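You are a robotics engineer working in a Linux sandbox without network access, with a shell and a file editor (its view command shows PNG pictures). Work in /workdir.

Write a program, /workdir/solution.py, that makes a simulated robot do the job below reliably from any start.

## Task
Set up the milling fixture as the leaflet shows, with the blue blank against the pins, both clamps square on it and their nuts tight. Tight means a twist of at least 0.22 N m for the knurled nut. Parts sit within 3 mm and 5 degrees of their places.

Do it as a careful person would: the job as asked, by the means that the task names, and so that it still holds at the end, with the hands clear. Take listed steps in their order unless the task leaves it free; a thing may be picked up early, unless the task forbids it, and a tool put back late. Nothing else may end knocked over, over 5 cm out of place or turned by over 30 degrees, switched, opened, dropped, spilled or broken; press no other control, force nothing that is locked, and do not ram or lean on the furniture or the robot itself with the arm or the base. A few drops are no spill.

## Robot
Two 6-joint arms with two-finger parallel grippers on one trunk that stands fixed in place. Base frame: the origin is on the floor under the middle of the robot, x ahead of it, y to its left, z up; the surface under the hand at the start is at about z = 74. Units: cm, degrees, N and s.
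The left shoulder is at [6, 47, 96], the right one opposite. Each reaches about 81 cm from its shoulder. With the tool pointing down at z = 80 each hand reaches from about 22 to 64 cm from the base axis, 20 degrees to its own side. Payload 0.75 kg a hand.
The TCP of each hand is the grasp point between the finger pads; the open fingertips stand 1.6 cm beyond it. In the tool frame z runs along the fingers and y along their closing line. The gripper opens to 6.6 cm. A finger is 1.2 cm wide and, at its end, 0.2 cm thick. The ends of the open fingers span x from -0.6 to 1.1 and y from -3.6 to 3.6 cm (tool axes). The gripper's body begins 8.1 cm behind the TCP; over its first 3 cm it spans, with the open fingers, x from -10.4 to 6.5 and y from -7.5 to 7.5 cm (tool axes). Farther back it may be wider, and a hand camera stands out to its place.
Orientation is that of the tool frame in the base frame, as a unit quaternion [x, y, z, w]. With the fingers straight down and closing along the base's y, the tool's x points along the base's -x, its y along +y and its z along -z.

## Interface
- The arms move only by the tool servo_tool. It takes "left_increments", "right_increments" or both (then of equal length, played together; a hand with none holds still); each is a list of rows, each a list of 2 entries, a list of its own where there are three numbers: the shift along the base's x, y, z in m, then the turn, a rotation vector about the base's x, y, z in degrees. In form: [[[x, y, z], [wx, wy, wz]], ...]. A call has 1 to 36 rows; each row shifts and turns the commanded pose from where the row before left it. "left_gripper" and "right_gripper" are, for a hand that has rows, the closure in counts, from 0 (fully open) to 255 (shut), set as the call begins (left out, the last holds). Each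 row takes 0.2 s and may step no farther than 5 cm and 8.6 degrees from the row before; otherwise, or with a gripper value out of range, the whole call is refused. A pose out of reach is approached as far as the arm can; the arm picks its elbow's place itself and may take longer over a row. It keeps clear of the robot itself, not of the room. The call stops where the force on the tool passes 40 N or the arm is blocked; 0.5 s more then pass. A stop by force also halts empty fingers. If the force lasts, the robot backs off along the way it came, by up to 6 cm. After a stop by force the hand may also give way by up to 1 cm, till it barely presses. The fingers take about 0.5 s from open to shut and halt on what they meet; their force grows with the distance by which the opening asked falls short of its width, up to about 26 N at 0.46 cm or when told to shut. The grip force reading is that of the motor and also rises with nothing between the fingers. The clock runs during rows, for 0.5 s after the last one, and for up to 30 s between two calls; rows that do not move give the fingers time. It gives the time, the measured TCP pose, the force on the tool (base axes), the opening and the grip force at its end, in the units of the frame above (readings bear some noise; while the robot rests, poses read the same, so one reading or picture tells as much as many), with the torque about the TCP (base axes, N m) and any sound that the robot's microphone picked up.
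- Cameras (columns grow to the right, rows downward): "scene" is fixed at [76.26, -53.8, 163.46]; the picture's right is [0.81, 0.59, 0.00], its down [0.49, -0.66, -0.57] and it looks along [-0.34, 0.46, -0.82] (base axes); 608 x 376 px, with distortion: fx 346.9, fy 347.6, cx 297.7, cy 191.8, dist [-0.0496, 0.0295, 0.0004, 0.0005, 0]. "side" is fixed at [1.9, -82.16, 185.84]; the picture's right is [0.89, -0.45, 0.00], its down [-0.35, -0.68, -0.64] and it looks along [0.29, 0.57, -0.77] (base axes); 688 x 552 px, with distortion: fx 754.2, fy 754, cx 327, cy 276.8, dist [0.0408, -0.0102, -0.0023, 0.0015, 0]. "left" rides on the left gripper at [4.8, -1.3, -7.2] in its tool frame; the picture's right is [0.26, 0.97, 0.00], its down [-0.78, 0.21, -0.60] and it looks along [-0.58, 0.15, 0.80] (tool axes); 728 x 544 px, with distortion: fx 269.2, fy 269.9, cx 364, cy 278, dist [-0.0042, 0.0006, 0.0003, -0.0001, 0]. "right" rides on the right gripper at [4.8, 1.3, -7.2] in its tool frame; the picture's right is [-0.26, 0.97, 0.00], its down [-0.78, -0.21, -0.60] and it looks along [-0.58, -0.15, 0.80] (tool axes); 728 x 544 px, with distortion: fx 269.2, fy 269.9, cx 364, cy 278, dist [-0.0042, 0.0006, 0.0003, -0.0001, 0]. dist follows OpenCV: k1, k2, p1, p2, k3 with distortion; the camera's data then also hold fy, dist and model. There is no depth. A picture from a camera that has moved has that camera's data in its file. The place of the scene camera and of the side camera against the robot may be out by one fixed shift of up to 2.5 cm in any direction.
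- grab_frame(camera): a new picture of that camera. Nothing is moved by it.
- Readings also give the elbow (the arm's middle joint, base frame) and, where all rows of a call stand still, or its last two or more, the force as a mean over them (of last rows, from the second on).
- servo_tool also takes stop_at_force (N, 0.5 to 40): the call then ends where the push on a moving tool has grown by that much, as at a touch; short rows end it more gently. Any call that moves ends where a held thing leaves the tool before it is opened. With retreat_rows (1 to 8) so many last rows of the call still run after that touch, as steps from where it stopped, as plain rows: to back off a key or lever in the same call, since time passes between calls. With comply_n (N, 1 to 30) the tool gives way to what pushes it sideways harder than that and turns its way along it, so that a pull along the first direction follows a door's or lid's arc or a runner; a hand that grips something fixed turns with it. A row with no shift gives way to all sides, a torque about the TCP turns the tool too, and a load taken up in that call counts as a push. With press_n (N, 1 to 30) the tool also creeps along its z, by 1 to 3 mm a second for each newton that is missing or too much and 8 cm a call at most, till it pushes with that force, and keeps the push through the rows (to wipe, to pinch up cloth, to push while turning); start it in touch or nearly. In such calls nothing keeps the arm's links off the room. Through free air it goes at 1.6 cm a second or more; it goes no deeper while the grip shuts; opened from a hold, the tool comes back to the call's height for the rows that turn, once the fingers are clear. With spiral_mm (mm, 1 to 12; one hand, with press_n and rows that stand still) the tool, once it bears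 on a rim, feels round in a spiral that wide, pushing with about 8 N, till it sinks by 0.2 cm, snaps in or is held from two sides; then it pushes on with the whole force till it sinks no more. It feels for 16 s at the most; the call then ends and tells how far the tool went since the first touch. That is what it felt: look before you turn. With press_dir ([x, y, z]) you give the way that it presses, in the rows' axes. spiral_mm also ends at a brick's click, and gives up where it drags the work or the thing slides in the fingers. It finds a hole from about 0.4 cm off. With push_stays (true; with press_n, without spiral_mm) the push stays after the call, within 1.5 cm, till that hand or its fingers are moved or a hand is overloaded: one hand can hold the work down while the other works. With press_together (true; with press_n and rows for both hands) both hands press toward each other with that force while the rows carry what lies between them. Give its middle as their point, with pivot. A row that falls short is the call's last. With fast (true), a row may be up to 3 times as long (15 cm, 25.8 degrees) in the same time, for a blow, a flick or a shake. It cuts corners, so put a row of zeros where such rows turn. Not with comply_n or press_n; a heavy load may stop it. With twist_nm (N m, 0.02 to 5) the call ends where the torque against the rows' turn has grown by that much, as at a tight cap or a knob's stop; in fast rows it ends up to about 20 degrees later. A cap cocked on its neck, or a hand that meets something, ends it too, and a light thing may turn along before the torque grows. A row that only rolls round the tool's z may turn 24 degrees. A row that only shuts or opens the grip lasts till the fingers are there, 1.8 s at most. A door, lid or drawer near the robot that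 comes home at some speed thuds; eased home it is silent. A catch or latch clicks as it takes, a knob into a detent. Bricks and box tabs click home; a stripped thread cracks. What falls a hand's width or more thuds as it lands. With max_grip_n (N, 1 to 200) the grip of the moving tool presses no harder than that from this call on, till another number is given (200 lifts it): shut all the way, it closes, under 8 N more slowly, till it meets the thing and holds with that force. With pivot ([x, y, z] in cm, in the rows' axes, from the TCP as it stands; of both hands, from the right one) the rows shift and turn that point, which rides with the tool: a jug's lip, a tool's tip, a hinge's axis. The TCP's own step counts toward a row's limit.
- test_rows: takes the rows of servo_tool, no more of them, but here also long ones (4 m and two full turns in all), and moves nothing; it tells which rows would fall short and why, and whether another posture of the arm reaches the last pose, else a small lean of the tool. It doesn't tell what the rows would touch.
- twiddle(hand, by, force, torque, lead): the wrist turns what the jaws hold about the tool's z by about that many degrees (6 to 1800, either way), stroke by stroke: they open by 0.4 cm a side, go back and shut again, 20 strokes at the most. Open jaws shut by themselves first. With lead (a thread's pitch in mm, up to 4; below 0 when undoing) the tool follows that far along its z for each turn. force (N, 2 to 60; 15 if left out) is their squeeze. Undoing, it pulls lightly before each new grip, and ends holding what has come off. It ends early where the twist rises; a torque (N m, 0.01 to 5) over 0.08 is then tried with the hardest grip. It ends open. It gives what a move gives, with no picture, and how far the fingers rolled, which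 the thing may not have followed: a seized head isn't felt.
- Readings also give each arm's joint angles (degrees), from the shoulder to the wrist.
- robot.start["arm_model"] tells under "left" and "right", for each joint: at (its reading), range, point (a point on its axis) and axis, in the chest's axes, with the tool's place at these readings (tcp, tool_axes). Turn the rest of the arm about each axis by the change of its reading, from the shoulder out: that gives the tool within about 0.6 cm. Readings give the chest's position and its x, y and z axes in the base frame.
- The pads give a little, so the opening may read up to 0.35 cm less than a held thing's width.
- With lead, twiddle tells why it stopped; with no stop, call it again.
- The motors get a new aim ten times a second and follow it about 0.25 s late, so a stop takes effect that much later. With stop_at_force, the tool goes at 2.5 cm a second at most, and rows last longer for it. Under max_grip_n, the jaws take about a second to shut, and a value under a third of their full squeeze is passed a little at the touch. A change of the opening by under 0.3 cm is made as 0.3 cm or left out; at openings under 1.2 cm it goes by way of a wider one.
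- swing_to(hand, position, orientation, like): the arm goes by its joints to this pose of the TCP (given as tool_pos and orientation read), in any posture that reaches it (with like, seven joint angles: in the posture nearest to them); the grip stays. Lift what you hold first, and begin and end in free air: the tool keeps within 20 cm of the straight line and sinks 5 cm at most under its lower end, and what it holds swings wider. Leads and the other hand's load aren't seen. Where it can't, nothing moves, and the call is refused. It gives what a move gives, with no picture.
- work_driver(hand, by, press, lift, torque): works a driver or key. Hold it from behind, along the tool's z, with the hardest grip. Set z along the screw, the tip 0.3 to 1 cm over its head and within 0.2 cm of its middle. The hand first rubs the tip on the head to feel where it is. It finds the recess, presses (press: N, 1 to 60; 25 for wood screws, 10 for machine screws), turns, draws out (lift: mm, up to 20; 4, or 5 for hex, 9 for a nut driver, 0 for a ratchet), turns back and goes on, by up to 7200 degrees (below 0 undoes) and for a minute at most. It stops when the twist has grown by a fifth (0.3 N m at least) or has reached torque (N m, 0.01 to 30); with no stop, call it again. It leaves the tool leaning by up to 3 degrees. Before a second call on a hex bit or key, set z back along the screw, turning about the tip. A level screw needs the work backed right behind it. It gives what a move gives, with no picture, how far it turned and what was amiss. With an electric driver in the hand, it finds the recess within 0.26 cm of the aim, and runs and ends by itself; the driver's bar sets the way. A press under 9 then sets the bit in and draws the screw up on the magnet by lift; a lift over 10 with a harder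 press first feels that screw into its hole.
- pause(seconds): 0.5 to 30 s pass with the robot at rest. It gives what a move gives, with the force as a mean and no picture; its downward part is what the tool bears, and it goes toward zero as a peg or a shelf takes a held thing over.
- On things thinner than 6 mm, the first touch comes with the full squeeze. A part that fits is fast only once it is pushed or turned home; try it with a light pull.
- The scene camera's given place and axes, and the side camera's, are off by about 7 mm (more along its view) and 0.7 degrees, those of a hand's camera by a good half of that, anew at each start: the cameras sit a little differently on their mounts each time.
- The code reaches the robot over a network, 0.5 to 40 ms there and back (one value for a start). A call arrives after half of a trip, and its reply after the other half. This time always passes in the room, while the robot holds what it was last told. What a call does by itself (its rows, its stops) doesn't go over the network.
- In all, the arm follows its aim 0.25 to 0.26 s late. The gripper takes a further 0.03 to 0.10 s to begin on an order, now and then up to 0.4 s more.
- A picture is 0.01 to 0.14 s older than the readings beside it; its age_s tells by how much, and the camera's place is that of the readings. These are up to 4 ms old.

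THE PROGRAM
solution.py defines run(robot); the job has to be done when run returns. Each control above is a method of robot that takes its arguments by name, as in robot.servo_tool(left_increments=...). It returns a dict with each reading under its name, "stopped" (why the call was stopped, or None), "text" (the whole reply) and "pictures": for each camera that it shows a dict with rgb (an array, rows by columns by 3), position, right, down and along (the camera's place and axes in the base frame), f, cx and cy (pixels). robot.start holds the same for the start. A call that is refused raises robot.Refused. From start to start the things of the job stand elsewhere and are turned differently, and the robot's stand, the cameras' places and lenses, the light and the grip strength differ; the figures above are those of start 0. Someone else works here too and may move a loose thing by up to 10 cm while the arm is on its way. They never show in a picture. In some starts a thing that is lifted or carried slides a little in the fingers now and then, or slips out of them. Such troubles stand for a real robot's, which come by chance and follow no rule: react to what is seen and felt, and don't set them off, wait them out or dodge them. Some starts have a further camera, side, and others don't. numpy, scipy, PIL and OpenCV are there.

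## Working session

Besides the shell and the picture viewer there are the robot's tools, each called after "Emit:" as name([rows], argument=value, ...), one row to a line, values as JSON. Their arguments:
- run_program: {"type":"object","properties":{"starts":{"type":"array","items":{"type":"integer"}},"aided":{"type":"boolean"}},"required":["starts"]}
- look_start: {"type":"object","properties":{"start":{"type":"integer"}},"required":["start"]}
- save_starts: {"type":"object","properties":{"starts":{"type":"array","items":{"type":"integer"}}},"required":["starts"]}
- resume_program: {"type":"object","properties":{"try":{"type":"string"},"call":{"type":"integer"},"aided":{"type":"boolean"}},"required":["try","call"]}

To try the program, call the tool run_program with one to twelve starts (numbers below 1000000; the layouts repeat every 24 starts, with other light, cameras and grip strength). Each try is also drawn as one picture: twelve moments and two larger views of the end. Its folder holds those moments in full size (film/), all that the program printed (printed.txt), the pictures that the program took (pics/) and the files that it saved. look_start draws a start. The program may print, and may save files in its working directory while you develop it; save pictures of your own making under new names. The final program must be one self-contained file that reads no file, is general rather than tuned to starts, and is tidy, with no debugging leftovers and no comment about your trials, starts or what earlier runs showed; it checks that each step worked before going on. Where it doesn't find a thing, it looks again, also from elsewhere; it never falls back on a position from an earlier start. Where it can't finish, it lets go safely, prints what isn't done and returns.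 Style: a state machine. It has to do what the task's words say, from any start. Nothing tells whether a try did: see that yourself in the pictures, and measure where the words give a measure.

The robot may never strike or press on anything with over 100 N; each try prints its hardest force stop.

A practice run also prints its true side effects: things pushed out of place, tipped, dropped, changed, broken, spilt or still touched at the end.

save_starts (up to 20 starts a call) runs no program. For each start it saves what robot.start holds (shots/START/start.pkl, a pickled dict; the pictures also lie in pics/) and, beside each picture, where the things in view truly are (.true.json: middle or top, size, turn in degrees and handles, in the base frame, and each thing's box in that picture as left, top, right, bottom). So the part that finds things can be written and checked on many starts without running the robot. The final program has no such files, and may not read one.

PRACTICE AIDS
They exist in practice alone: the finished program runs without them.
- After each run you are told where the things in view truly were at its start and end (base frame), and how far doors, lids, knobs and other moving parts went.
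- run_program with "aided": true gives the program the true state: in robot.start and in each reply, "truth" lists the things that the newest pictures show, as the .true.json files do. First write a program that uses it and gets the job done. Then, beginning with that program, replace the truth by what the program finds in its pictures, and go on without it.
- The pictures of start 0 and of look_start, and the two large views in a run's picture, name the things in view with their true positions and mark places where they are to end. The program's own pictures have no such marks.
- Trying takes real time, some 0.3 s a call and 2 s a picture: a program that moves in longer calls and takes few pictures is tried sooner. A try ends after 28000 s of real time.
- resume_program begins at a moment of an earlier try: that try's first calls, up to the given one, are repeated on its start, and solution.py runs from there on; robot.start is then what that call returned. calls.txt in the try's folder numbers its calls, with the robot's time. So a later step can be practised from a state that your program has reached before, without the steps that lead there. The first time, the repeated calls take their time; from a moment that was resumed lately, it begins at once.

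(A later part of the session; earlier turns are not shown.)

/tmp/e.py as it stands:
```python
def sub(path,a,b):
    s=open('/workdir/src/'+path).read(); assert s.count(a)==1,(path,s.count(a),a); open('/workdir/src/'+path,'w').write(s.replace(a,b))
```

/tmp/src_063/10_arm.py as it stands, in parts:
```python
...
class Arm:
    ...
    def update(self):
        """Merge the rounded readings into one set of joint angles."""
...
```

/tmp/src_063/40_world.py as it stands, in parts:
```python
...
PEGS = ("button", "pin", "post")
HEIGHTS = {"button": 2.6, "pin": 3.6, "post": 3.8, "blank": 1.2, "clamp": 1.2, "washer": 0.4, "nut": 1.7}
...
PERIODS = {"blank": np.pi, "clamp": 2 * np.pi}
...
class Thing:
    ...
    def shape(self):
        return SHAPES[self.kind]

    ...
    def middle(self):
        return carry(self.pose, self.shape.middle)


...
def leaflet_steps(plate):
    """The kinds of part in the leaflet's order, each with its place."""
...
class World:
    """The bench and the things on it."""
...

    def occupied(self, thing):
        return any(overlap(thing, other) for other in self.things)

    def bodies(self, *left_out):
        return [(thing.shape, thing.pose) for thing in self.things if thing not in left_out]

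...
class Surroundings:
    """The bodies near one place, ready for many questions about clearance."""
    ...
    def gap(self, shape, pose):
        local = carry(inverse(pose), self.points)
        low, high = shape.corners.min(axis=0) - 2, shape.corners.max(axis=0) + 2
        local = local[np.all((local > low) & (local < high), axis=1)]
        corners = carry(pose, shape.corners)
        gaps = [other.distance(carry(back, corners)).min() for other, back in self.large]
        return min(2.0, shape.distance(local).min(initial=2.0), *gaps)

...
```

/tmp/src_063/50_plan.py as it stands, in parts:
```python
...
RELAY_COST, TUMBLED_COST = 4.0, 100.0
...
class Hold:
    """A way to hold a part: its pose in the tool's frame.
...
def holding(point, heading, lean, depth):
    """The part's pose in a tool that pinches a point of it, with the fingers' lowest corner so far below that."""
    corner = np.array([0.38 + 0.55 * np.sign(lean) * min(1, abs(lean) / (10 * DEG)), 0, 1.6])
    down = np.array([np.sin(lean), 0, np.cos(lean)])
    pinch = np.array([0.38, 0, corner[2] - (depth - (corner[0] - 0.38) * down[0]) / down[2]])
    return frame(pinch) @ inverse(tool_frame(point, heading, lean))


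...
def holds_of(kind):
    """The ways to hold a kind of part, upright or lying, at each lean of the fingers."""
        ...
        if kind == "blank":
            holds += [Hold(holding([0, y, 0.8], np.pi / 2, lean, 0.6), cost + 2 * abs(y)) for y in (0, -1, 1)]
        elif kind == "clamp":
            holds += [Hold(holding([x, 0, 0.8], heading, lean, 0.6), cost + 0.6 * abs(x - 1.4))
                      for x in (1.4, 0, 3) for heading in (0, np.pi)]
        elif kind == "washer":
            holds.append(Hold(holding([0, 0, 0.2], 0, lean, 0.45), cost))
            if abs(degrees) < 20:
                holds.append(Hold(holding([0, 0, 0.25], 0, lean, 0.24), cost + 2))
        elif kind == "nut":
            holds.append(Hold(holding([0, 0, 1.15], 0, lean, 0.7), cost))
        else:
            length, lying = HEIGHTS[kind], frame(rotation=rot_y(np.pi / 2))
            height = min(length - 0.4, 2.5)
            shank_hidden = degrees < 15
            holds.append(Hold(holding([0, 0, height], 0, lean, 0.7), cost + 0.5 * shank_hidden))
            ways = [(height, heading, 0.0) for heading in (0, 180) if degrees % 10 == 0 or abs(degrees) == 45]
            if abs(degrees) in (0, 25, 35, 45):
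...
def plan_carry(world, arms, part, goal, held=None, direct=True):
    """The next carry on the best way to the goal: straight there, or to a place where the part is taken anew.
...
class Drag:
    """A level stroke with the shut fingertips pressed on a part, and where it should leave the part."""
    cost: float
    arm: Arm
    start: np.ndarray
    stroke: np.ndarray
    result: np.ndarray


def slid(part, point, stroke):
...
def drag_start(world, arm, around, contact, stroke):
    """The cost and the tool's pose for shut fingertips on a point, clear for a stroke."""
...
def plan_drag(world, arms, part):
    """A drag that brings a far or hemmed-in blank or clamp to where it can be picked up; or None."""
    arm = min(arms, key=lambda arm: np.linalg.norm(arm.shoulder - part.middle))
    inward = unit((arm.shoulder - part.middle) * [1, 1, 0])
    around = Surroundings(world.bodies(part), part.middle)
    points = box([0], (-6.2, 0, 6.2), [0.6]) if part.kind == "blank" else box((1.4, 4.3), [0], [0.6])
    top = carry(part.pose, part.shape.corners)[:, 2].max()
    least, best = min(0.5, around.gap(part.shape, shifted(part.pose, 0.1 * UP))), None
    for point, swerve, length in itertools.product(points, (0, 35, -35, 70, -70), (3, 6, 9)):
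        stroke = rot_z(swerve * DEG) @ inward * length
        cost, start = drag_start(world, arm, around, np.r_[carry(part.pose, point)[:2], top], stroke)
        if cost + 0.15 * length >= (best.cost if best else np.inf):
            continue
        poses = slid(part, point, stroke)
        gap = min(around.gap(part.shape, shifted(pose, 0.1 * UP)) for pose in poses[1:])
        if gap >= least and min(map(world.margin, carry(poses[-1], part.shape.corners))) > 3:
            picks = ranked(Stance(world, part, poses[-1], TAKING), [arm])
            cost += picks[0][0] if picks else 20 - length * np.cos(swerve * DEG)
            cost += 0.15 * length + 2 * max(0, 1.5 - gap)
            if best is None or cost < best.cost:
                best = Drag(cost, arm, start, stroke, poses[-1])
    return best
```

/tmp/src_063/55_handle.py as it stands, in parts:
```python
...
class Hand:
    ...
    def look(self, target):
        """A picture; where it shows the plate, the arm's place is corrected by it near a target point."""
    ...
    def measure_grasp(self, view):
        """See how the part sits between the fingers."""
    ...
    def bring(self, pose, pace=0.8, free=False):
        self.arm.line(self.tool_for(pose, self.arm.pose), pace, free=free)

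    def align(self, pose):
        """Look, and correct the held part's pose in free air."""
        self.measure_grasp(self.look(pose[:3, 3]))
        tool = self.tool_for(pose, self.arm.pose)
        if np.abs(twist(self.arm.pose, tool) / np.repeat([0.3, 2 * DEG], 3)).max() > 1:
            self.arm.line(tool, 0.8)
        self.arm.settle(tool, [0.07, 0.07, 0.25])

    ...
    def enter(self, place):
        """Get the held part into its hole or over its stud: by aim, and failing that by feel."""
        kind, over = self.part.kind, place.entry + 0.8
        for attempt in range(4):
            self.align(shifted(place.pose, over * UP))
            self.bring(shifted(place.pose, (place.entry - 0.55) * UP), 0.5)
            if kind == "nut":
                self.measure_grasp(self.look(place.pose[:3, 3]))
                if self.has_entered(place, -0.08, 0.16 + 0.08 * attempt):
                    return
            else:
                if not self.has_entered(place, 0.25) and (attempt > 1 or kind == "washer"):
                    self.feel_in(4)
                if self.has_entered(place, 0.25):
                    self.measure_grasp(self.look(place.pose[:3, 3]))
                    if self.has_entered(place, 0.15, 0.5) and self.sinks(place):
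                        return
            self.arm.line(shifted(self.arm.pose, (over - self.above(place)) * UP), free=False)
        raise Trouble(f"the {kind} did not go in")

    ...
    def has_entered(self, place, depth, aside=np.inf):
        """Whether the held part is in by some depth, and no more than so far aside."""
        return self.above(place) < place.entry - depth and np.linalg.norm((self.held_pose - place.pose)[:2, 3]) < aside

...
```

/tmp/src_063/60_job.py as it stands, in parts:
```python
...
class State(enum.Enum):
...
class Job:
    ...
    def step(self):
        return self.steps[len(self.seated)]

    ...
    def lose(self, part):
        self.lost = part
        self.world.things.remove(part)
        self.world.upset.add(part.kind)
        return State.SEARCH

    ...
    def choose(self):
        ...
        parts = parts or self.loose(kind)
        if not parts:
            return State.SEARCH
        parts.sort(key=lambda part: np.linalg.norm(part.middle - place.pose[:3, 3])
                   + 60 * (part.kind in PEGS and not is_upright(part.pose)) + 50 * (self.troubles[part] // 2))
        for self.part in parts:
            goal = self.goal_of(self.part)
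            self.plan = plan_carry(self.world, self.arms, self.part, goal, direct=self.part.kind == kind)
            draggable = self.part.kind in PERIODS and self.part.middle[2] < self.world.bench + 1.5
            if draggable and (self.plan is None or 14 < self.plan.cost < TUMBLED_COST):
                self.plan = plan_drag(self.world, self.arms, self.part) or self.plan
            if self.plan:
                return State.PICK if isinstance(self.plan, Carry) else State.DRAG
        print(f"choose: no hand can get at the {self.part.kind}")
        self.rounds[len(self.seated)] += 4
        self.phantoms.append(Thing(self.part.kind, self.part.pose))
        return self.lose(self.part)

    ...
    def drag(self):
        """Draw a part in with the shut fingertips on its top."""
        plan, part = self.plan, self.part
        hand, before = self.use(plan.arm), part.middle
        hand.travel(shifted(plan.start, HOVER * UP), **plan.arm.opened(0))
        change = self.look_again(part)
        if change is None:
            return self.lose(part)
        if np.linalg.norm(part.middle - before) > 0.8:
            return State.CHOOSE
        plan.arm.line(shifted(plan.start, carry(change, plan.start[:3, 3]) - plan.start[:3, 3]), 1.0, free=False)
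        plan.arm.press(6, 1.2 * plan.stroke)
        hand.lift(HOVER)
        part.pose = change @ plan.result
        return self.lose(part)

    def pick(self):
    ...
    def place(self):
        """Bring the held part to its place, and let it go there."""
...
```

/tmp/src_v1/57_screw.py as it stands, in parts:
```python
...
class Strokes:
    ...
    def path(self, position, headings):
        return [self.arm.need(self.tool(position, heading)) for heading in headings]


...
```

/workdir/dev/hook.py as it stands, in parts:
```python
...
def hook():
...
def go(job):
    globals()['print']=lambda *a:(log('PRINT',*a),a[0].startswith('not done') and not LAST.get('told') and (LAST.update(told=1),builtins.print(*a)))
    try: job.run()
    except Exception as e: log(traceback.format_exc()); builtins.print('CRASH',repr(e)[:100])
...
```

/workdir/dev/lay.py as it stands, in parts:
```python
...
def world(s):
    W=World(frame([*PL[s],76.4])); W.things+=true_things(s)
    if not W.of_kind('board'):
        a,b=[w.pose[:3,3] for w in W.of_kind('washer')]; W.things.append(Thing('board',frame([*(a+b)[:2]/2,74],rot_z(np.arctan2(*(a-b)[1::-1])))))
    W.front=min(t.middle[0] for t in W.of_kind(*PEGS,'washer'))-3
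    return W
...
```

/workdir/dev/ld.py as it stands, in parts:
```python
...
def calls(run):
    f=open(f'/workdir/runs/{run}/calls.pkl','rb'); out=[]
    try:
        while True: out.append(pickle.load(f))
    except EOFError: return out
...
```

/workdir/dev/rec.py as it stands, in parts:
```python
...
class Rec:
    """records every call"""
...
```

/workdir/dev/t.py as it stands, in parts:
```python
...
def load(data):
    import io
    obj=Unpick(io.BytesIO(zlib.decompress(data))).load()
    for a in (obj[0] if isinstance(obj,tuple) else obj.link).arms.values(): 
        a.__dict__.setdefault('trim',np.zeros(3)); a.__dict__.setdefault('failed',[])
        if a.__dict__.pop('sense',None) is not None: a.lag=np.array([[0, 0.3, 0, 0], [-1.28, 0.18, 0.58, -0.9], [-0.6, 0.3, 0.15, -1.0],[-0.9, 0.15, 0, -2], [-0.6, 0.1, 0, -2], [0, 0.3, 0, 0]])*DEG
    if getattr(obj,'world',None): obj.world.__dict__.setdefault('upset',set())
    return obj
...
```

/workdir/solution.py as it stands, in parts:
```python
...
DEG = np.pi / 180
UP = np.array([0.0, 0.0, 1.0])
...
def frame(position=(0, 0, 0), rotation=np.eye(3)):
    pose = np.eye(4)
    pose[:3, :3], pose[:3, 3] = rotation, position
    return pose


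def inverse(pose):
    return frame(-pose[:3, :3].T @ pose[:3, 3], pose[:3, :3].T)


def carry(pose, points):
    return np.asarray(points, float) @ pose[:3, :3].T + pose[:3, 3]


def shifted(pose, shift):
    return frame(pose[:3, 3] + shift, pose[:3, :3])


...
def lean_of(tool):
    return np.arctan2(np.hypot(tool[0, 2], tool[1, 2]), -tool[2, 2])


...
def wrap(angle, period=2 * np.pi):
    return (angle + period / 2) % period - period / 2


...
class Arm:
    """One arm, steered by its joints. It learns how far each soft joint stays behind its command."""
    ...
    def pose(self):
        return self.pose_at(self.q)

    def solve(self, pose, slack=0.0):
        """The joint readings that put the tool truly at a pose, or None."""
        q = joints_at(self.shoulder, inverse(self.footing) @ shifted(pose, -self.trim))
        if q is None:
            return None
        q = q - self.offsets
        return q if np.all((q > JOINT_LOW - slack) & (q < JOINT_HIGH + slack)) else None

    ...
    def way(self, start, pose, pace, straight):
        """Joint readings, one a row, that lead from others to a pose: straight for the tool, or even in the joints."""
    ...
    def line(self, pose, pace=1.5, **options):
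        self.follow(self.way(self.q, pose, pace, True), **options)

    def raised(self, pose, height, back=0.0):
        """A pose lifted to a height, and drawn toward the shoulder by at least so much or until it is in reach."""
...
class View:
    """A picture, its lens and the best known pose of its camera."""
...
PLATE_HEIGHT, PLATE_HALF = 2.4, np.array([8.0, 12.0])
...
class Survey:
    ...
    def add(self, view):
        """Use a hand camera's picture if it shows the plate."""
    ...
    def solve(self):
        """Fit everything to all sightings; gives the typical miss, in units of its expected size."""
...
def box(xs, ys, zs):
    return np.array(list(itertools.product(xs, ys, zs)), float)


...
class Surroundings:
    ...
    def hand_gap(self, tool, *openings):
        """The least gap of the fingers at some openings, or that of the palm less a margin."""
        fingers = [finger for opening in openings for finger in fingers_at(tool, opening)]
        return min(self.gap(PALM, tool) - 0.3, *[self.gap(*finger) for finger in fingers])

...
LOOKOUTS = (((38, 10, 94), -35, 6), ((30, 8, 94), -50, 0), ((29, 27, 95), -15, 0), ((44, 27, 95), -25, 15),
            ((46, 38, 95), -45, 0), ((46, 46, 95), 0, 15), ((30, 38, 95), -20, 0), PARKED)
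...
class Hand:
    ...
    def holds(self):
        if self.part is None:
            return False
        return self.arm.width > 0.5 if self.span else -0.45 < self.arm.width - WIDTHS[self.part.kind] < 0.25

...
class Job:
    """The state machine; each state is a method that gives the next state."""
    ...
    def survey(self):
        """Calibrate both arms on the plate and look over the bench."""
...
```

```bash
cd /workdir; cat > /tmp/ed.py <<'E'
exec(open('/tmp/e.py').read())
sub('55_handle.py','''        kind, over = self.part.kind, place.entry + 0.8
        for attempt in range(4):
            self.align(shifted(place.pose, over * UP))
            self.bring(shifted(place.pose, (place.entry - 0.55) * UP), 0.5)
            if kind == "nut":
                self.measure_grasp(self.look(place.pose[:3, 3]))
                if self.has_entered(place, -0.08, 0.16 + 0.08 * attempt):
                    return
''','''        kind, over, aim = self.part.kind, place.entry + 0.8, place.pose
        for attempt in range(4):
            self.align(shifted(aim, over * UP))
            self.bring(shifted(aim, (place.entry - 0.55) * UP), 0.5)
            if kind == "nut":
                self.measure_grasp(self.look(place.pose[:3, 3]))
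                if self.has_entered(place, -0.08, 0.16 + 0.02 * attempt):
                    return
                aim = shifted(aim, np.clip((place.pose - self.held_pose)[:3, 3], -0.5, 0.5) * [0.7, 0.7, 0])
''')
sub('40_world.py','''    def occupied(self, thing):''','''    def floor(self, point):
        """The height of the plate's top where a point is well over it, and else that of the bench."""
        over_plate = np.all(np.abs(carry(inverse(self.plate), point)[:2]) < PLATE_HALF - 0.8)
        return self.plate[2, 3] if over_plate else self.bench

    def occupied(self, thing):''')
sub('50_plan.py','''    stroke: np.ndarray
    result: np.ndarray
''','''    stroke: np.ndarray
    result: np.ndarray
    final: bool = False
''')
sub('50_plan.py','''    """A drag that brings a far or hemmed-in blank or clamp to where it can be picked up; or None."""
    arm =''','''    """A drag that brings a far or hemmed-in flat part to where it can be picked up; or None."""
    floor = world.floor(part.middle)
    if part.kind in PEGS or part.middle[2] - floor > (1.5 if part.kind in PERIODS else HEIGHTS[part.kind] / 2 + 0.3):
        return None
    arm =''')
sub('50_plan.py','''    points = box([0], (-6.2, 0, 6.2), [0.6]) if part.kind == "blank" else box((1.4, 4.3), [0], [0.6])
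''','''    if part.kind in PERIODS:
        points = box([0], (-6.2, 0, 6.2), [0.6]) if part.kind == "blank" else box((1.4, 4.3), [0], [0.6])
        strokes = itertools.product(points, (0, 35, -35, 70, -70), (3, 6, 9))
    else:
        strokes = itertools.product([part.shape.middle], range(0, 360, 15), (2, 3.5, 5.5))
''')
sub('50_plan.py','''    least, best = min(0.5, around.gap(part.shape, shifted(part.pose, 0.1 * UP))), None
    for point, swerve, length in itertools.product(points, (0, 35, -35, 70, -70), (3, 6, 9)):
''','''    least, best = min(0.5, around.gap(part.shape, shifted(part.pose, 0.1 * UP)) - 0.02), None
    for point, swerve, length in strokes:
''')
sub('50_plan.py','''        if gap >= least and min(map(world.margin, carry(poses[-1], part.shape.corners))) > 3:
''','''        borne = world.floor(carry(poses[-1], part.shape.middle)) == floor
        if gap >= least and borne and min(map(world.margin, carry(poses[-1], part.shape.corners))) > 3:
''')
open('/workdir/src/50_plan.py','a').write('''

def plan_nudge(world, arms, part, place):
    """A drag against the pins for a blank that lies on the buttons but not quite in its place; or None."""
    off = inverse(place.pose) @ part.pose
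    turn = wrap(np.arctan2(off[1, 0], off[0, 0]), np.pi)
    if part.kind != "blank" or np.any(np.abs(off[:3, 3]) > [1, 1.5, 0.25]) or abs(turn) > 10 * DEG:
        return None
    stroke = place.pose[:3, :3] @ (np.array([-0.6, 1.2, 0]) - off[:3, 3] * [1, 1, 0])
    contact = carry(place.pose, [0.5 + off[0, 3], off[1, 3], HEIGHTS["blank"]])
    around = Surroundings(world.bodies(part), contact)
    ways = [(*drag_start(world, arm, around, contact, stroke), arm) for arm in arms]
    cost, start, arm = min(ways, key=lambda way: way[0])
    return Drag(cost, arm, start, stroke, place.pose, True) if cost < np.inf else None
''')
sub('60_job.py','''            draggable = self.part.kind in PERIODS and self.part.middle[2] < self.world.bench + 1.5
            if draggable and (self.plan is None or 14 < self.plan.cost < TUMBLED_COST):
                self.plan = plan_drag(self.world, self.arms, self.part) or self.plan
''','''            if self.plan is None or (self.part.kind in PERIODS and 14 < self.plan.cost < TUMBLED_COST):
                self.plan = plan_drag(self.world, self.arms, self.part) or self.plan
            if self.part.kind == kind and (self.plan is None or self.troubles[self.part] % 3):
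                self.plan = plan_nudge(self.world, self.arms, self.part, goal) or self.plan
''')
sub('60_job.py','''        part.pose = change @ plan.result
        return self.lose(part)
''','''        if plan.final:
            self.left_in = self.step[1]
            return State.CHECK
        part.pose = change @ plan.result
        return self.lose(part)
''')
E
python3 /tmp/ed.py; bash dev/build.sh; cp solution.py /tmp/new.py; cat > /tmp/t_plan.py <<'E'
import sys,pickle,zlib,glob,builtins,traceback
sys.path.insert(0,'/workdir/dev')
exec(open('/tmp/new.py').read())
exec(open('/workdir/dev/rec.py').read()); exec(open('/workdir/dev/t.py').read())
REC=None
f=sorted(glob.glob('/workdir/runs/062_start170/state_*.pkz'))[1]
job=load(open(f,'rb').read()); arms=job.arms
def world_at(x,y,n):
    plate=frame([x,y,76.4]); w=World(plate); w.outline=np.float32([[20,-70],[85,-70],[85,70],[20,70]]).reshape(-1,1,2)
    st=leaflet_steps(plate)
    for k,pl in st[:n]: w.things.append(Thing(k,pl.pose))
    return w,st
def d(T): return f"{T[:3,3].round(1)} l{lean_of(T)/DEG:.0f}"
for x,y in [(55,0),(55,5),(45,10),(40,-15),(50,-5)]:
    w,st=world_at(x,y,8); pl=st[8][1]
    b=Thing('blank',shifted(pl.pose,[0,-.4,0])); w.things.append(b)
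    t=time.time(); c=plan_carry(w,arms,b,pl); p=plan_nudge(w,arms,b,pl)
    print(x,y,'blank carry',c and round(c.cost,1),'nudge',p and (round(p.cost,1),p.arm.side,d(p.start),p.stroke.round(2)),'drag',plan_drag(w,arms,b),f'{time.time()-t:.1f}s')
    for kind,n in (('nut',14),('washer',12)):
      for dx in (1,2,3,4.5,6):
        w,st=world_at(x,y,n); pl=st[n][1]
        b=Thing(kind,w.plate@frame([dx,-.1,0])); w.things.append(b)
        t=time.time(); c=plan_carry(w,arms,b,pl); p=None if c else plan_drag(w,arms,b)
        print('   ',kind,dx,'carry',c and (round(c.cost,1),c.arm.side,d(c.pick)),'drag',p and (round(p.cost,1),p.arm.side,d(p.start),p.stroke.round(2)),f'{time.time()-t:.1f}s')
        if c: break
E
timeout 300 python3 /tmp/t_plan.py
```

```text
55 0 blank carry 13.9 nudge (np.float64(0.0), 'right', '[53.  -0.7 80.6] l32', array([-0.6,  1.6,  0. ])) drag None 0.3s
    nut 1 carry None drag (np.float64(28.0), 'right', '[55.8 -0.3 79.9] l37', array([1.46, 1.37, 0.  ])) 1.4s
    nut 2 carry None drag None 0.9s
    nut 3 carry None drag (np.float64(26.0), 'right', '[57.9 -0.2 79.9] l32', array([-1.9 ,  0.62,  0.  ])) 1.3s
    nut 4.5 carry None drag (np.float64(26.4), 'right', '[59.3 -0.3 79.9] l37', array([-1.66,  1.11,  0.  ])) 1.0s
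    nut 6 carry None drag None 0.3s
    washer 1 carry None drag None 0.7s
    washer 2 carry None drag None 0.7s
    washer 3 carry None drag None 0.5s
    washer 4.5 carry None drag None 0.3s
    washer 6 carry None drag None 0.1s
55 5 blank carry 1.9 nudge (np.float64(0.0), 'left', '[53.2  4.3 80.6] l25', array([-0.6,  1.6,  0. ])) drag None 0.1s
    nut 1 carry None drag None 1.2s
    nut 2 carry None drag None 1.1s
    nut 3 carry None drag None 1.1s
    nut 4.5 carry None drag None 0.9s
    nut 6 carry None drag None 0.7s
    washer 1 carry None drag None 1.0s
    washer 2 carry None drag None 1.0s
    washer 3 carry None drag None 0.9s
    washer 4.5 carry None drag None 0.7s
    washer 6 carry None drag None 0.6s
45 10 blank carry 1.1 nudge (np.float64(0.0), 'left', '[43.4  9.1 80.6] l15', array([-0.6,  1.6,  0. ])) drag None 0.2s
    nut 1 carry None drag (np.float64(5.2), 'left', '[46.3  9.6 79.7] l0', array([3.5 , 0.13, 0.  ])) 9.4s
    nut 2 carry None drag (np.float64(4.3), 'left', '[47.3  9.6 79.7] l0', array([2. , 0.1, 0. ])) 9.0s
    nut 3 carry (np.float64(1.7), 'left', '[48.   9.5 78.4] l0') drag None 1.0s
    washer 1 carry None drag (np.float64(26.2), 'left', '[46.3  9.6 78.4] l0', array([1.91, 0.59, 0.  ])) 6.2s
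    washer 2 carry None drag (np.float64(25.6), 'left', '[47.3  9.6 78.4] l0', array([1.9 , 0.61, 0.  ])) 5.7s
    washer 3 carry None drag (np.float64(23.3), 'left', '[48.3  9.6 78.4] l0', array([-1.96,  0.4 ,  0.  ])) 9.1s
    washer 4.5 carry None drag (np.float64(22.6), 'left', '[49.8  9.7 78.4] l0', array([-3.44,  0.64,  0.  ])) 9.8s
    washer 6 carry None drag (np.float64(22.2), 'left', '[51.3  9.7 78.4] l0', array([-3.45,  0.58,  0.  ])) 6.7s
40 -15 blank carry 1.1 nudge (np.float64(0.0), 'right', '[ 38.4 -15.3  80.4] l0', array([-0.6,  1.6,  0. ])) drag None 0.2s
    nut 1 carry None drag (np.float64(4.6), 'right', '[ 41.3 -14.8  79.9] l15', array([ 3.5 , -0.16,  0.  ])) 13.7s
    nut 2 carry None drag (np.float64(4.2), 'right', '[ 42.3 -14.8  79.9] l15', array([1.96, 0.4 , 0.  ])) 13.8s
    nut 3 carry (np.float64(1.7), 'right', '[ 43.  -14.9  78.6] l10') drag None 1.2s
    washer 1 carry None drag (np.float64(26.2), 'right', '[ 41.3 -14.8  78.4] l0', array([ 2.  , -0.09,  0.  ])) 9.7s
    washer 2 carry None drag (np.float64(25.8), 'right', '[ 42.3 -14.8  78.4] l0', array([ 2.  , -0.12,  0.  ])) 8.8s
    washer 3 carry None drag (np.float64(23.4), 'right', '[ 43.3 -14.9  78.4] l0', array([-1.96, -0.37,  0.  ])) 12.0s
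    washer 4.5 carry None drag (np.float64(22.2), 'right', '[ 44.8 -14.9  78.4] l0', array([-3.45, -0.59,  0.  ])) 11.8s
    washer 6 carry None drag (np.float64(21.9), 'right', '[ 46.3 -14.9  78.4] l0', array([-3.46, -0.52,  0.  ])) 9.5s
50 -5 blank carry 1.2 nudge (np.float64(0.0), 'right', '[48.4 -5.3 80.6] l15', array([-0.6,  1.6,  0. ])) drag None 0.2s
    nut 1 carry None drag (np.float64(6.7), 'right', '[51.1 -5.  79.9] l25', array([3.41, 0.78, 0.  ])) 7.4s
    nut 2 carry None drag (np.float64(6.3), 'right', '[52.1 -5.  79.9] l25', array([3.42, 0.75, 0.  ])) 6.1s
    nut 3 carry (np.float64(4.4), 'right', '[53.  -5.1 78.7] l18') drag None 0.7s
    washer 1 carry None drag (np.float64(27.4), 'right', '[51.3 -4.8 78.6] l15', array([1.95, 0.45, 0.  ])) 2.8s
    washer 2 carry None drag (np.float64(27.6), 'right', '[52.3 -4.8 78.6] l15', array([1.95, 0.43, 0.  ])) 2.3s
    washer 3 carry None drag (np.float64(24.5), 'right', '[53.3 -4.8 78.6] l15', array([-2.  ,  0.11,  0.  ])) 2.1s
    washer 4.5 carry None drag (np.float64(24.6), 'right', '[54.8 -4.8 78.6] l15', array([-3.49,  0.25,  0.  ])) 2.2s
    washer 6 carry None drag None 0.9s
```

```bash
cd /workdir; cat > /tmp/ed.py <<'E'
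exec(open('/tmp/e.py').read())
sub('50_plan.py','''            if best is None or cost < best.cost:
                best = Drag''','''            if (picks or floor == world.bench) and (best is None or cost < best.cost):
                best = Drag''')
E
python3 /tmp/ed.py; bash dev/build.sh; cp solution.py /tmp/new.py; python3 - <<'E'
s=open('/tmp/t_plan.py').read().split("for x,y in")[0]
s+='''
for x,y in [(45,10),(50,-5)]:
    for dx,dy in ((4,0),(4,-9),(-6.5,0),(1,9),(6.5,8)):
        w,st=world_at(x,y,12); pl=st[12][1]
        b=Thing('washer',w.plate@frame([dx,dy,0])); w.things.append(b)
        c=plan_carry(w,arms,b,pl)
        h=[h for h in holds_of('washer')][1]; tool=b.pose@inverse(h.pose)
        print(x,y,dx,dy,c and (round(c.cost,1),c.arm.side,d(c.pick)),Surroundings(w.bodies(b),b.middle).hand_gap(tool,3))
'''
open('/tmp/t2.py','w').write(s)
E
python3 /tmp/t2.py
```

```text
45 10 4 0 None -0.3467000000000036
45 10 4 -9 None 0.010000000000005116
45 10 -6.5 0 None 0.010000000000005116
45 10 1 9 None 0.010000000000005116
45 10 6.5 8 None -0.34670000000000273
50 -5 4 0 None -0.3467000000000036
50 -5 4 -9 None 0.010000000000005116
50 -5 -6.5 0 None 0.010000000000005116
50 -5 1 9 None 0.010000000000005116
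50 -5 6.5 8 None -0.3467000000000034
```

```bash
cd /workdir; cat > /tmp/ed.py <<'E'
exec(open('/tmp/e.py').read())
sub('50_plan.py','''                holds.append(Hold(holding([0, 0, 0.25], 0, lean, 0.24), cost + 2))
''','''                holds += [Hold(holding([0, 0, 0.25], 0, lean, depth), cost + extra)
                          for depth, extra in ((0.24, 2), (0.18, 4))]
''')
E
python3 /tmp/ed.py; bash dev/build.sh; cp solution.py /tmp/new.py; python3 /tmp/t2.py; timeout 200 python3 /tmp/t_plan.py | sed -n 12,32p; cat dev/build.sh; cat dev/rec.py | head -40
cat > dev/x_res.py <<'E'

# ---- development only: go on from a half-built fixture
def run(robot):
    global REC
    REC=Rec(robot); hook(); job=Job(REC)
    arms=job.arms
    for a in arms: a.line(a.raised(a.pose,90),free=False)
    job.survey()
    w=job.world; n=8 if w.plate[0,3]>52 else 14
    steps=job.steps
    w.things=[t for t in w.things if t.kind in ('plate','stud','stand','board','leaflet') or (n==8 and t.kind in('clamp','washer','nut') and np.linalg.norm(t.middle-w.plate[:3,3])>14)]
    for k,pl in steps[:n]:
        t=Thing(k,pl.pose); w.things.append(t); job.seated.append(t)
        if k=='nut': job.tight.append(t)
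    if n==8:
        job.part=Thing('blank',steps[8][1].pose); w.things.append(job.part); job.left_in=steps[8][1]; job.hand=job.hands[arms[1]]; job.state=State.CHECK
        f=Job.choose
        Job.choose=lambda j: State.FINISH if len(j.seated)>8 else f(j)
    else:
        w.upset.add('nut'); job.state=State.CHOOSE
    go(job)
E
bash dev/build.sh dev/rec.py dev/t.py dev/hook.py dev/x_res.py
```

```text
45 10 4 0 (np.float64(8.5), 'left', '[49.   9.9 78.2] l10') -0.3467000000000036
45 10 4 -9 (np.float64(8.9), 'left', '[49.   1.1 78.3] l18') 0.010000000000005116
45 10 -6.5 0 (np.float64(8.5), 'left', '[38.6 10.  78.2] l10') 0.010000000000005116
45 10 1 9 (np.float64(8.5), 'left', '[46.  18.9 78.2] l10') 0.010000000000005116
45 10 6.5 8 (np.float64(8.5), 'left', '[51.6 17.9 78.2] l10') -0.34670000000000273
50 -5 4 0 None -0.3467000000000036
50 -5 4 -9 (np.float64(8.5), 'right', '[ 54.1 -13.9  78.2] l10') 0.010000000000005116
50 -5 -6.5 0 (np.float64(8.5), 'right', '[43.6 -5.  78.2] l10') 0.010000000000005116
50 -5 1 9 (np.float64(14.8), 'left', '[51.   4.1 78.3] l18') 0.010000000000005116
50 -5 6.5 8 None -0.3467000000000034
55 5 blank carry 1.9 nudge (np.float64(0.0), 'left', '[53.2  4.3 80.6] l25', array([-0.6,  1.6,  0. ])) drag None 0.1s
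    nut 1 carry None drag None 1.2s
    nut 2 carry None drag None 1.1s
    nut 3 carry None drag None 1.0s
    nut 4.5 carry None drag None 0.8s
    nut 6 carry None drag None 0.7s
    washer 1 carry None drag None 1.0s
    washer 2 carry None drag None 0.9s
    washer 3 carry None drag None 0.8s
    washer 4.5 carry None drag None 0.6s
    washer 6 carry None drag None 0.5s
45 10 blank carry 1.1 nudge (np.float64(0.0), 'left', '[43.4  9.1 80.6] l15', array([-0.6,  1.6,  0. ])) drag None 0.2s
    nut 1 carry None drag (np.float64(5.2), 'left', '[46.3  9.6 79.7] l0', array([3.5 , 0.13, 0.  ])) 9.4s
    nut 2 carry None drag (np.float64(4.3), 'left', '[47.3  9.6 79.7] l0', array([2. , 0.1, 0. ])) 9.1s
    nut 3 carry (np.float64(1.7), 'left', '[48.   9.5 78.4] l0') drag None 1.0s
    washer 1 carry None drag (np.float64(13.3), 'left', '[46.3  9.6 78.4] l0', array([2.  , 0.08, 0.  ])) 7.9s
    washer 2 carry None drag (np.float64(12.7), 'left', '[47.3  9.6 78.4] l0', array([2. , 0.1, 0. ])) 7.6s
    washer 3 carry (np.float64(8.5), 'left', '[48.   9.8 78.2] l10') drag None 1.4s
40 -15 blank carry 1.1 nudge (np.float64(0.0), 'right', '[ 38.4 -15.3  80.4] l0', array([-0.6,  1.6,  0. ])) drag None 0.2s
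    nut 1 carry None drag (np.float64(4.6), 'right', '[ 41.3 -14.8  79.9] l15', array([ 3.5 , -0.16,  0.  ])) 15.0s
    nut 2 carry None drag (np.float64(4.2), 'right', '[ 42.3 -14.8  79.9] l15', array([1.96, 0.4 , 0.  ])) 14.7s
#!/bin/bash
# build.sh extra...  -> solution.py
cd /workdir; cat src/*.py "$@" > solution.py; cat src/*.py dev/rec.py dev/t.py > dev/sol.py; python3 -m py_compile solution.py

# ---- development only
import builtins, pickle, time, sys, zlib, base64, traceback
class Rec:
    """records every call"""
    def __init__(s,robot,first=0): s.r=robot; s.start=robot.start; s.Refused=robot.Refused; s.n=first; s.f=open('calls.pkl','wb'); pickle.dump(('start',first,{},{k:v for k,v in robot.start.items()}),s.f); s.t=0
    def __getattr__(s,name):
        def f(**kw):
            r=getattr(s.r,name)(**kw); s.n+=1; s.t=r.get('time',s.t)
            d=dict(r); d['pictures']={c:{k:v for k,v in p.items() if k!='rgb'} for c,p in r.get('pictures',{}).items()}
            pickle.dump((name,s.n,kw,d),s.f); s.f.flush(); return r
        return f
LOG=None; REC=None
def log(*a):
    global LOG
    if LOG is None: LOG=open('log.txt','w')
    np.set_printoptions(precision=2,suppress=True,linewidth=200)
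    builtins.print(f'[{REC.n if REC else 0} {REC.t if REC else 0:.0f}]',*[round(x,2) if isinstance(x,float) else x for x in a],file=LOG,flush=True)
```

```bash
cd /workdir; tail -24 solution.py; diff -r /tmp/src_063 src; ls -d runs/06[3-9]* | tail -4; sed -n 256,260p runs/064_start193/calls.txt; sed -n 517,522p runs/064_start197/calls.txt
```

```text
def run(robot):
    global REC
    REC=Rec(robot); hook(); go(Job(REC))

# ---- development only: go on from a half-built fixture
def run(robot):
    global REC
    REC=Rec(robot); hook(); job=Job(REC)
    arms=job.arms
    for a in arms: a.line(a.raised(a.pose,90),free=False)
    job.survey()
    w=job.world; n=8 if w.plate[0,3]>52 else 14
    steps=job.steps
    w.things=[t for t in w.things if t.kind in ('plate','stud','stand','board','leaflet') or (n==8 and t.kind in('clamp','washer','nut') and np.linalg.norm(t.middle-w.plate[:3,3])>14)]
    for k,pl in steps[:n]:
        t=Thing(k,pl.pose); w.things.append(t); job.seated.append(t)
        if k=='nut': job.tight.append(t)
    if n==8:
        job.part=Thing('blank',steps[8][1].pose); w.things.append(job.part); job.left_in=steps[8][1]; job.hand=job.hands[arms[1]]; job.state=State.CHECK
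        f=Job.choose
        Job.choose=lambda j: State.FINISH if len(j.seated)>8 else f(j)
    else:
        w.upset.add('nut'); job.state=State.CHOOSE
    go(job)
diff -r /tmp/src_063/40_world.py src/40_world.py
83a84,88
>     def floor(self, point):
>         """The height of the plate's top where a point is well over it, and else that of the bench."""
>         over_plate = np.all(np.abs(carry(inverse(self.plate), point)[:2]) < PLATE_HALF - 0.8)
>         return self.plate[2, 3] if over_plate else self.bench
> 
diff -r /tmp/src_063/50_plan.py src/50_plan.py
59c59,60
<                 holds.append(Hold(holding([0, 0, 0.25], 0, lean, 0.24), cost + 2))
---
>                 holds += [Hold(holding([0, 0, 0.25], 0, lean, depth), cost + extra)
>                           for depth, extra in ((0.24, 2), (0.18, 4))]
255a257
>     final: bool = False
284c286,289
<     """A drag that brings a far or hemmed-in blank or clamp to where it can be picked up; or None."""
---
>     """A drag that brings a far or hemmed-in flat part to where it can be picked up; or None."""
>     floor = world.floor(part.middle)
>     if part.kind in PEGS or part.middle[2] - floor > (1.5 if part.kind in PERIODS else HEIGHTS[part.kind] / 2 + 0.3):
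>         return None
288c293,297
<     points = box([0], (-6.2, 0, 6.2), [0.6]) if part.kind == "blank" else box((1.4, 4.3), [0], [0.6])
---
>     if part.kind in PERIODS:
>         points = box([0], (-6.2, 0, 6.2), [0.6]) if part.kind == "blank" else box((1.4, 4.3), [0], [0.6])
>         strokes = itertools.product(points, (0, 35, -35, 70, -70), (3, 6, 9))
>     else:
>         strokes = itertools.product([part.shape.middle], range(0, 360, 15), (2, 3.5, 5.5))
290,291c299,300
<     least, best = min(0.5, around.gap(part.shape, shifted(part.pose, 0.1 * UP))), None
<     for point, swerve, length in itertools.product(points, (0, 35, -35, 70, -70), (3, 6, 9)):
---
>     least, best = min(0.5, around.gap(part.shape, shifted(part.pose, 0.1 * UP)) - 0.02), None
>     for point, swerve, length in strokes:
298c307,308
<         if gap >= least and min(map(world.margin, carry(poses[-1], part.shape.corners))) > 3:
---
>         borne = world.floor(carry(poses[-1], part.shape.middle)) == floor
>         if gap >= least and borne and min(map(world.margin, carry(poses[-1], part.shape.corners))) > 3:
302c312
<             if best is None or cost < best.cost:
---
>             if (picks or floor == world.bench) and (best is None or cost < best.cost):
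304a315,328
> 
> 
> def plan_nudge(world, arms, part, place):
>     """A drag against the pins for a blank that lies on the buttons but not quite in its place; or None."""
>     off = inverse(place.pose) @ part.pose
>     turn = wrap(np.arctan2(off[1, 0], off[0, 0]), np.pi)
>     if part.kind != "blank" or np.any(np.abs(off[:3, 3]) > [1, 1.5, 0.25]) or abs(turn) > 10 * DEG:
>         return None
>     stroke = place.pose[:3, :3] @ (np.array([-0.6, 1.2, 0]) - off[:3, 3] * [1, 1, 0])
>     contact = carry(place.pose, [0.5 + off[0, 3], off[1, 3], HEIGHTS["blank"]])
>     around = Surroundings(world.bodies(part), contact)
>     ways = [(*drag_start(world, arm, around, contact, stroke), arm) for arm in arms]
>     cost, start, arm = min(ways, key=lambda way: way[0])
>     return Drag(cost, arm, start, stroke, place.pose, True) if cost < np.inf else None
diff -r /tmp/src_063/55_handle.py src/55_handle.py
126c126
<         kind, over = self.part.kind, place.entry + 0.8
---
>         kind, over, aim = self.part.kind, place.entry + 0.8, place.pose
128,129c128,129
<             self.align(shifted(place.pose, over * UP))
<             self.bring(shifted(place.pose, (place.entry - 0.55) * UP), 0.5)
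---
>             self.align(shifted(aim, over * UP))
>             self.bring(shifted(aim, (place.entry - 0.55) * UP), 0.5)
132c132
<                 if self.has_entered(place, -0.08, 0.16 + 0.08 * attempt):
---
>                 if self.has_entered(place, -0.08, 0.16 + 0.02 * attempt):
133a134
>                 aim = shifted(aim, np.clip((place.pose - self.held_pose)[:3, 3], -0.5, 0.5) * [0.7, 0.7, 0])
diff -r /tmp/src_063/60_job.py src/60_job.py
153,154c153
<             draggable = self.part.kind in PERIODS and self.part.middle[2] < self.world.bench + 1.5
<             if draggable and (self.plan is None or 14 < self.plan.cost < TUMBLED_COST):
---
>             if self.plan is None or (self.part.kind in PERIODS and 14 < self.plan.cost < TUMBLED_COST):
155a155,156
>             if self.part.kind == kind and (self.plan is None or self.troubles[self.part] % 3):
>                 self.plan = plan_nudge(self.world, self.arms, self.part, goal) or self.plan
203a205,207
>         if plan.final:
>             self.left_in = self.step[1]
>             return State.CHECK
runs/064_start200
runs/064_start201
runs/064_start202
runs/064_start203
256 383.6 s servo_tool
257 384.9 s servo_tool
258 385.1 s grab_frame
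259 388.7 s servo_tool
260 388.9 s grab_frame
517 800.0 s servo_tool
518 800.3 s grab_frame
519 804.8 s servo_tool
520 807.9 s servo_tool
521 808.2 s grab_frame
522 810.6 s servo_tool
```

```bash
cd /workdir; grep -n "robot.start\|link.reading\|\.start\[" src/*.py | head -20; grep -n "^class Arm" -A28 src/10_arm.py; grep -n "^def calibrate" -A30 src/45_scout.py
```

```text
src/10_arm.py:50:        start = link.reading
src/10_arm.py:75:        reading, side = self.link.reading, self.side
src/10_arm.py:159:                       like=list(self.link.reading[self.side + "_joint angles"]))
src/10_arm.py:259:        self.robot, self.reading = robot, robot.start
src/60_job.py:202:        plan.arm.line(shifted(plan.start, carry(change, plan.start[:3, 3]) - plan.start[:3, 3]), 1.0, free=False)
45:class Arm:
46-    """One arm, steered by its joints. It learns how far each soft joint stays behind its command."""
47-
48-    def __init__(self, link, side):
49-        self.link, self.side = link, side
50-        start = link.reading
51-        model, picture = start["arm_model"][side], start["pictures"][side]
52-        chest = np.array(start["chest position"])
53-        self.shoulder = np.round(chest + model["point"][1], 1)
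54-        tool = from_axes(chest + model["tcp"], model["tool_axes"])
55-        tool[:3, 3] = start[side + "_tool_pos"]
56-        self.nominal_mount = inverse(tool) @ camera_pose(picture)
57-        self.mount = self.nominal_mount.copy()
58-        self.offsets, self.footing, self.trim = np.zeros(6), np.eye(4), np.zeros(3)
59-        self.wood = None
60-        self.aim = tool
61-        self.in_step = False
62-        self.load = 0.0
63-        self.failed = []
64-        # Per joint, the lag by its own weight, by friction, by friction under weight, and per kg carried.
65-        self.lag = np.array([[0, 0.3, 0, 0], [-1.28, 0.18, 0.58, -0.9], [-0.6, 0.3, 0.15, -1.0],
66-                             [-0.9, 0.15, 0, -2], [-0.6, 0.1, 0, -2], [0, 0.3, 0, 0]]) * DEG
67-        self.lag_doubt = np.array([np.diag(np.square([0.12, 0.07, 0.07, 0.5]) * DEG ** 2)] * 6)
68-        self.q = None
69-        self.update()
70-
71-    # ----- readings
72-
73-    def update(self):
30:def calibrate(arm, survey):
31-    """Look at the plate from many sides; gives the pictures."""
32-    views = []
33-    for post in LOOKOUTS:
34-        arm.swing(posted(arm, post))
35-        views.append(arm.look())
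36-        if survey.add(views[-1]):
37-            break
38-    else:
39-        raise Trouble(f"the {arm.side} hand's camera does not find the plate")
40-    survey.solve()
41-    for heading, lean in PLATE_VIEWS:
42-        centre = survey.plate[:3, 3]
43-        tool = view_pose(arm, centre, 20, arm.bearing(centre) + heading * DEG, lean * DEG, BENCH + 12)
44-        if tool is not None:
45-            arm.swing(tool)
46-            views.append(arm.look())
47-            if survey.add(views[-1]):
48-                survey.solve()
49-    return views
50-
51-
52-def scan(arm, posts, swivel=0):
53-    views = []
54-    for post in posts:
55-        arm.swing(posted(arm, post, swivel), **arm.opened(FULL_OPENING))
56-        views.append(arm.look())
57-    return views
```

Emit:
save_starts(starts=[193,197])

```text
shots/193: start.pkl, pics/000_scene.true.json, pics/000_right.true.json, pics/000_left.true.json, pics/000_side.true.json
shots/197: start.pkl, pics/000_scene.true.json, pics/000_right.true.json, pics/000_left.true.json, pics/000_side.true.json
```

```bash
cd /workdir; python3 - <<'E'
s=open('dev/x_res.py').read()
s=s.replace("""    REC=Rec(robot); hook(); job=Job(REC)
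""","""    REC=Rec(robot); hook(); now=REC.start
    REC.start=pickle.load(open('/workdir/shots/%d/start.pkl'%(193 if now['time']<600 else 197),'rb'))
    job=Job(REC); job.link.reading=now; [a.update() for a in job.arms]
""")
s=s.replace("    for a in arms: a.line(a.raised(a.pose,90),free=False)\n","    for a in arms:\n        if a.pose[2,3]<89: a.line(a.raised(a.pose,90),free=False)\n")
open('dev/x_res.py','w').write(s)
E
bash dev/build.sh dev/rec.py dev/t.py dev/hook.py dev/x_res.py; ls shots/193 shots/197
```

```text
shots/193:
pics
start.pkl

shots/197:
pics
start.pkl
```

Emit:
resume_program(try="064_start193", call=257)

```text
start 193: the program crashed; ended at 410 s after 21 calls; force stops 0; side effects: none; picture: runs/066_start193/film.png
truly, at the start (base frame, cm): rest button middle [47.6, 15.6, 75.3], turned -57.0 degrees; rest button middle [43.9, 4.2, 75.3], turned -64.0 degrees; rest button middle [43.9, -3.4, 75.3], turned 7.0 degrees; locating pin middle [43.9, 35.9, 75.8], turned 137.0 degrees; locating pin middle [40.6, 17.8, 75.8], turned 178.0 degrees; locating pin middle [52.4, 16.6, 75.8], turned 46.0 degrees; heel post middle [65.0, 26.0, 75.9], turned -45.0 degrees; heel post middle [68.1, 13.8, 75.9], turned 102.0 degrees; blued blank middle [70.3, -40.3, 74.6], turned 76.0 degrees; strap clamp middle [54.8, -16.2, 74.6], turned 75.0 degrees; thick washer middle [44.9, -24.1, 75.9], turned -86.0 degrees; strap clamp middle [59.1, -30.9, 74.6], turned -13.0 degrees; thick washer middle [45.3, -30.1, 75.9], turned -86.0 degrees; knurled nut middle [45.2, -42.2, 74.8], turned 112.0 degrees; knurled nut middle [51.7, -33.0, 74.8], turned -16.0 degrees; washer board middle [45.1, -27.1, 75.0], turned -86.0 degrees
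truly, at the end (base frame, cm): rest button middle [54.0, -4.0, 76.3], turned -88.0 degrees; rest button middle [54.0, 4.0, 76.3], turned -43.0 degrees; locating pin middle [50.0, -6.0, 76.8], turned 45.0 degrees; locating pin middle [50.0, 6.0, 76.8], turned -165.0 degrees; locating pin middle [52.0, 8.0, 76.8], turned 30.0 degrees; heel post middle [60.0, -4.0, 76.9], turned -15.0 degrees; heel post middle [60.0, 4.0, 76.9], turned 45.0 degrees; blued blank middle [52.5, -0.6, 78.2], turned 90.0 degrees; strap clamp middle [54.8, -16.2, 74.6], turned 75.0 degrees; thick washer middle [44.9, -24.1, 75.9], turned -86.0 degrees; strap clamp middle [59.1, -30.9, 74.6], turned -13.0 degrees; thick washer middle [45.3, -30.1, 75.9], turned -86.0 degrees; knurled nut middle [45.2, -42.2, 74.8], turned 112.0 degrees; knurled nut middle [51.7, -33.0, 74.8], turned -16.0 degrees; washer board middle [45.1, -27.1, 75.0], turned -86.0 degrees; pin stand middle [54.0, 27.0, 75.1], turned -90.0 degrees
Traceback (most recent call last):
  File "solution.py", line 2532, in run
    job.survey()
    ~~~~~~~~~~^^
  File "solution.py", line 2471, in g
    try: r=f(job)
           ~^^^^^
  File "solution.py", line 2110, in survey
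    views += calibrate(arm, survey) + scan(arm, LOOKOUTS[1:])
             ~~~~~~~~~^^^^^^^^^^^^^
  File "solution.py", line 1357, in calibrate
    raise Trouble(f"the {arm.side} hand's camera does not find the plate")
<run_path>.Trouble: the left hand's camera does not find the plate
```

```bash
cd /workdir; cat > dev/x_res.py <<'E'

# ---- development only: go on from a half-built fixture
def seeded(job,s):
    import glob,json,os
    r=f'/workdir/runs/064_start{s}'
    G=[float(l.split()[1]) for l in open(r+'/calls.txt') if 'grab_frame' in l]
    P=[p for p in sorted(glob.glob(r+'/pics/*.png')) if not os.path.basename(p).startswith('000')]
    n=next(i for i in range(1,len(G)) if G[i]-G[i-1]>10)
    V={'left':[],'right':[]}
    for p in P[:n]:
        j=json.load(open(p[:-3]+'json')); j['rgb']=cv2.imread(p)[...,::-1].copy(); v=View(j)
        v.arm=job.link.arms[p.split('_')[-1][:-4]]; v.opening=6.59; V[v.arm.side].append(v)
    def cal(arm,survey):
        vs=V[arm.side]
        for v in vs[:len(vs)-len(LOOKOUTS)+1]:
            if survey.add(arm.place(v)): survey.solve()
        return vs
    g=globals(); keep=g['calibrate'],g['scan'],Arm.swing
    g['calibrate'],g['scan'],Arm.swing=cal,lambda *a:[],lambda *a,**k:None
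    job.survey()
    g['calibrate'],g['scan'],Arm.swing=keep
def run(robot):
    global REC
    REC=Rec(robot); hook(); now=REC.start; s=193 if now['time']<600 else 197
    REC.start=pickle.load(open('/workdir/shots/%d/start.pkl'%s,'rb'))
    job=Job(REC); arms=job.arms
    seeded(job,s)
    job.link.reading=now; [a.update() for a in arms]
    w=job.world; n=8 if s==193 else 14
    steps=job.steps
    w.things=[t for t in w.things if t.kind in ('plate','stud','stand','board','leaflet') or (n==8 and t.kind in('clamp','washer','nut'))]
    for k,pl in steps[:n]:
        t=Thing(k,pl.pose); w.things.append(t); job.seated.append(t)
        if k=='nut': job.tight.append(t)
    job.hand=job.hands[arms[1]]
    if n==8:
        job.part=Thing('blank',steps[8][1].pose); w.things.append(job.part); job.left_in=steps[8][1]; job.state=State.CHECK
        f=Job.choose
        Job.choose=lambda j: State.FINISH if len(j.seated)>8 else f(j)
    else:
        job.part=Thing('nut',steps[14][1].pose); w.things.append(job.part); job.left_in=steps[14][1]; job.state=State.CHECK
    go(job)
E
bash dev/build.sh dev/rec.py dev/t.py dev/hook.py dev/x_res.py; mkdir -p /tmp/w; cd /tmp/w; cat > t.py <<'E'
import runpy,pickle,sys
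for s,t in ((193,385),(197,800)):
    g=runpy.run_path('/workdir/solution.py')
    class R:
        Refused=KeyError
        start=dict(pickle.load(open(f'/workdir/shots/{s}/start.pkl','rb')),time=t)
    g['run'](R()); print(open('log.txt').read()[:700])
E
timeout 200 python3 t.py
```

```text
CRASH AttributeError("'R' object has no attribute 'grab_frame'")
[0 0] survey -> CHOOSE [55.31 -0.53 76.33] [('leaflet', 82.5, 9.5, 87.2), ('stand', 54.6, 26.5, 75.0), ('board', 45.1, -27.6, 74.8), ('blank', 70.2, -40.9, 74.6), ('clamp', 55.0, -16.8, 74.6), ('clamp', 59.1, -31.4, 74.6), ('nut', 45.1, -42.6, 74.8), ('nut', 51.6, -33.5, 74.8), ('washer', 45.3, -30.6, 75.9), ('washer', 45.0, -24.6, 75.9), ('post', 68.6, 13.2, 75.9), ('post', 65.5, 25.4, 75.9), ('button', 48.0, 15.1, 75.3), ('button', 44.3, 3.8, 75.3), ('button', 44.2, -3.8, 75.3), ('pin', 41.0, 17.4, 75.8), ('pin', 52.9, 16.1, 75.8), ('pin', 44.5, 35.5, 75.9)]
[0 0] Traceback (most recent call last):
  File "/workdir/solution.py", line 2517, in go
    try: job.run()
         ~~~~~~~^^
  File
CRASH AttributeError("'R' object has no attribute 'grab_frame'")
[0 0] survey -> CHOOSE [44.85 10.83 76.34] [('leaflet', 79.3, 19.9, 87.2), ('stand', 43.4, 37.8, 75.0), ('board', 34.0, -17.7, 74.8), ('blank', 61.2, -13.8, 74.5), ('clamp', 44.8, -6.7, 74.5), ('clamp', 44.3, -16.1, 74.5), ('nut', 47.9, -31.1, 74.7), ('nut', 45.7, -22.4, 74.6), ('washer', 34.8, -14.8, 75.9), ('washer', 33.4, -20.7, 75.9), ('post', 54.0, 24.0, 75.9), ('post', 32.1, 37.1, 75.9), ('button', 54.8, 34.0, 75.3), ('button', 59.7, 19.8, 75.3), ('button', 63.4, 19.3, 75.3), ('pin', 55.7, 30.2, 75.8), ('pin', 29.8, 23.6, 75.8), ('pin', 43.5, 37.8, 76.6)]
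[0 0] Traceback (most recent call last):
  File "/workdir/solution.py", line 2517, in go
    try: job.run()
         ~~~~~~~^^
  Fil
```

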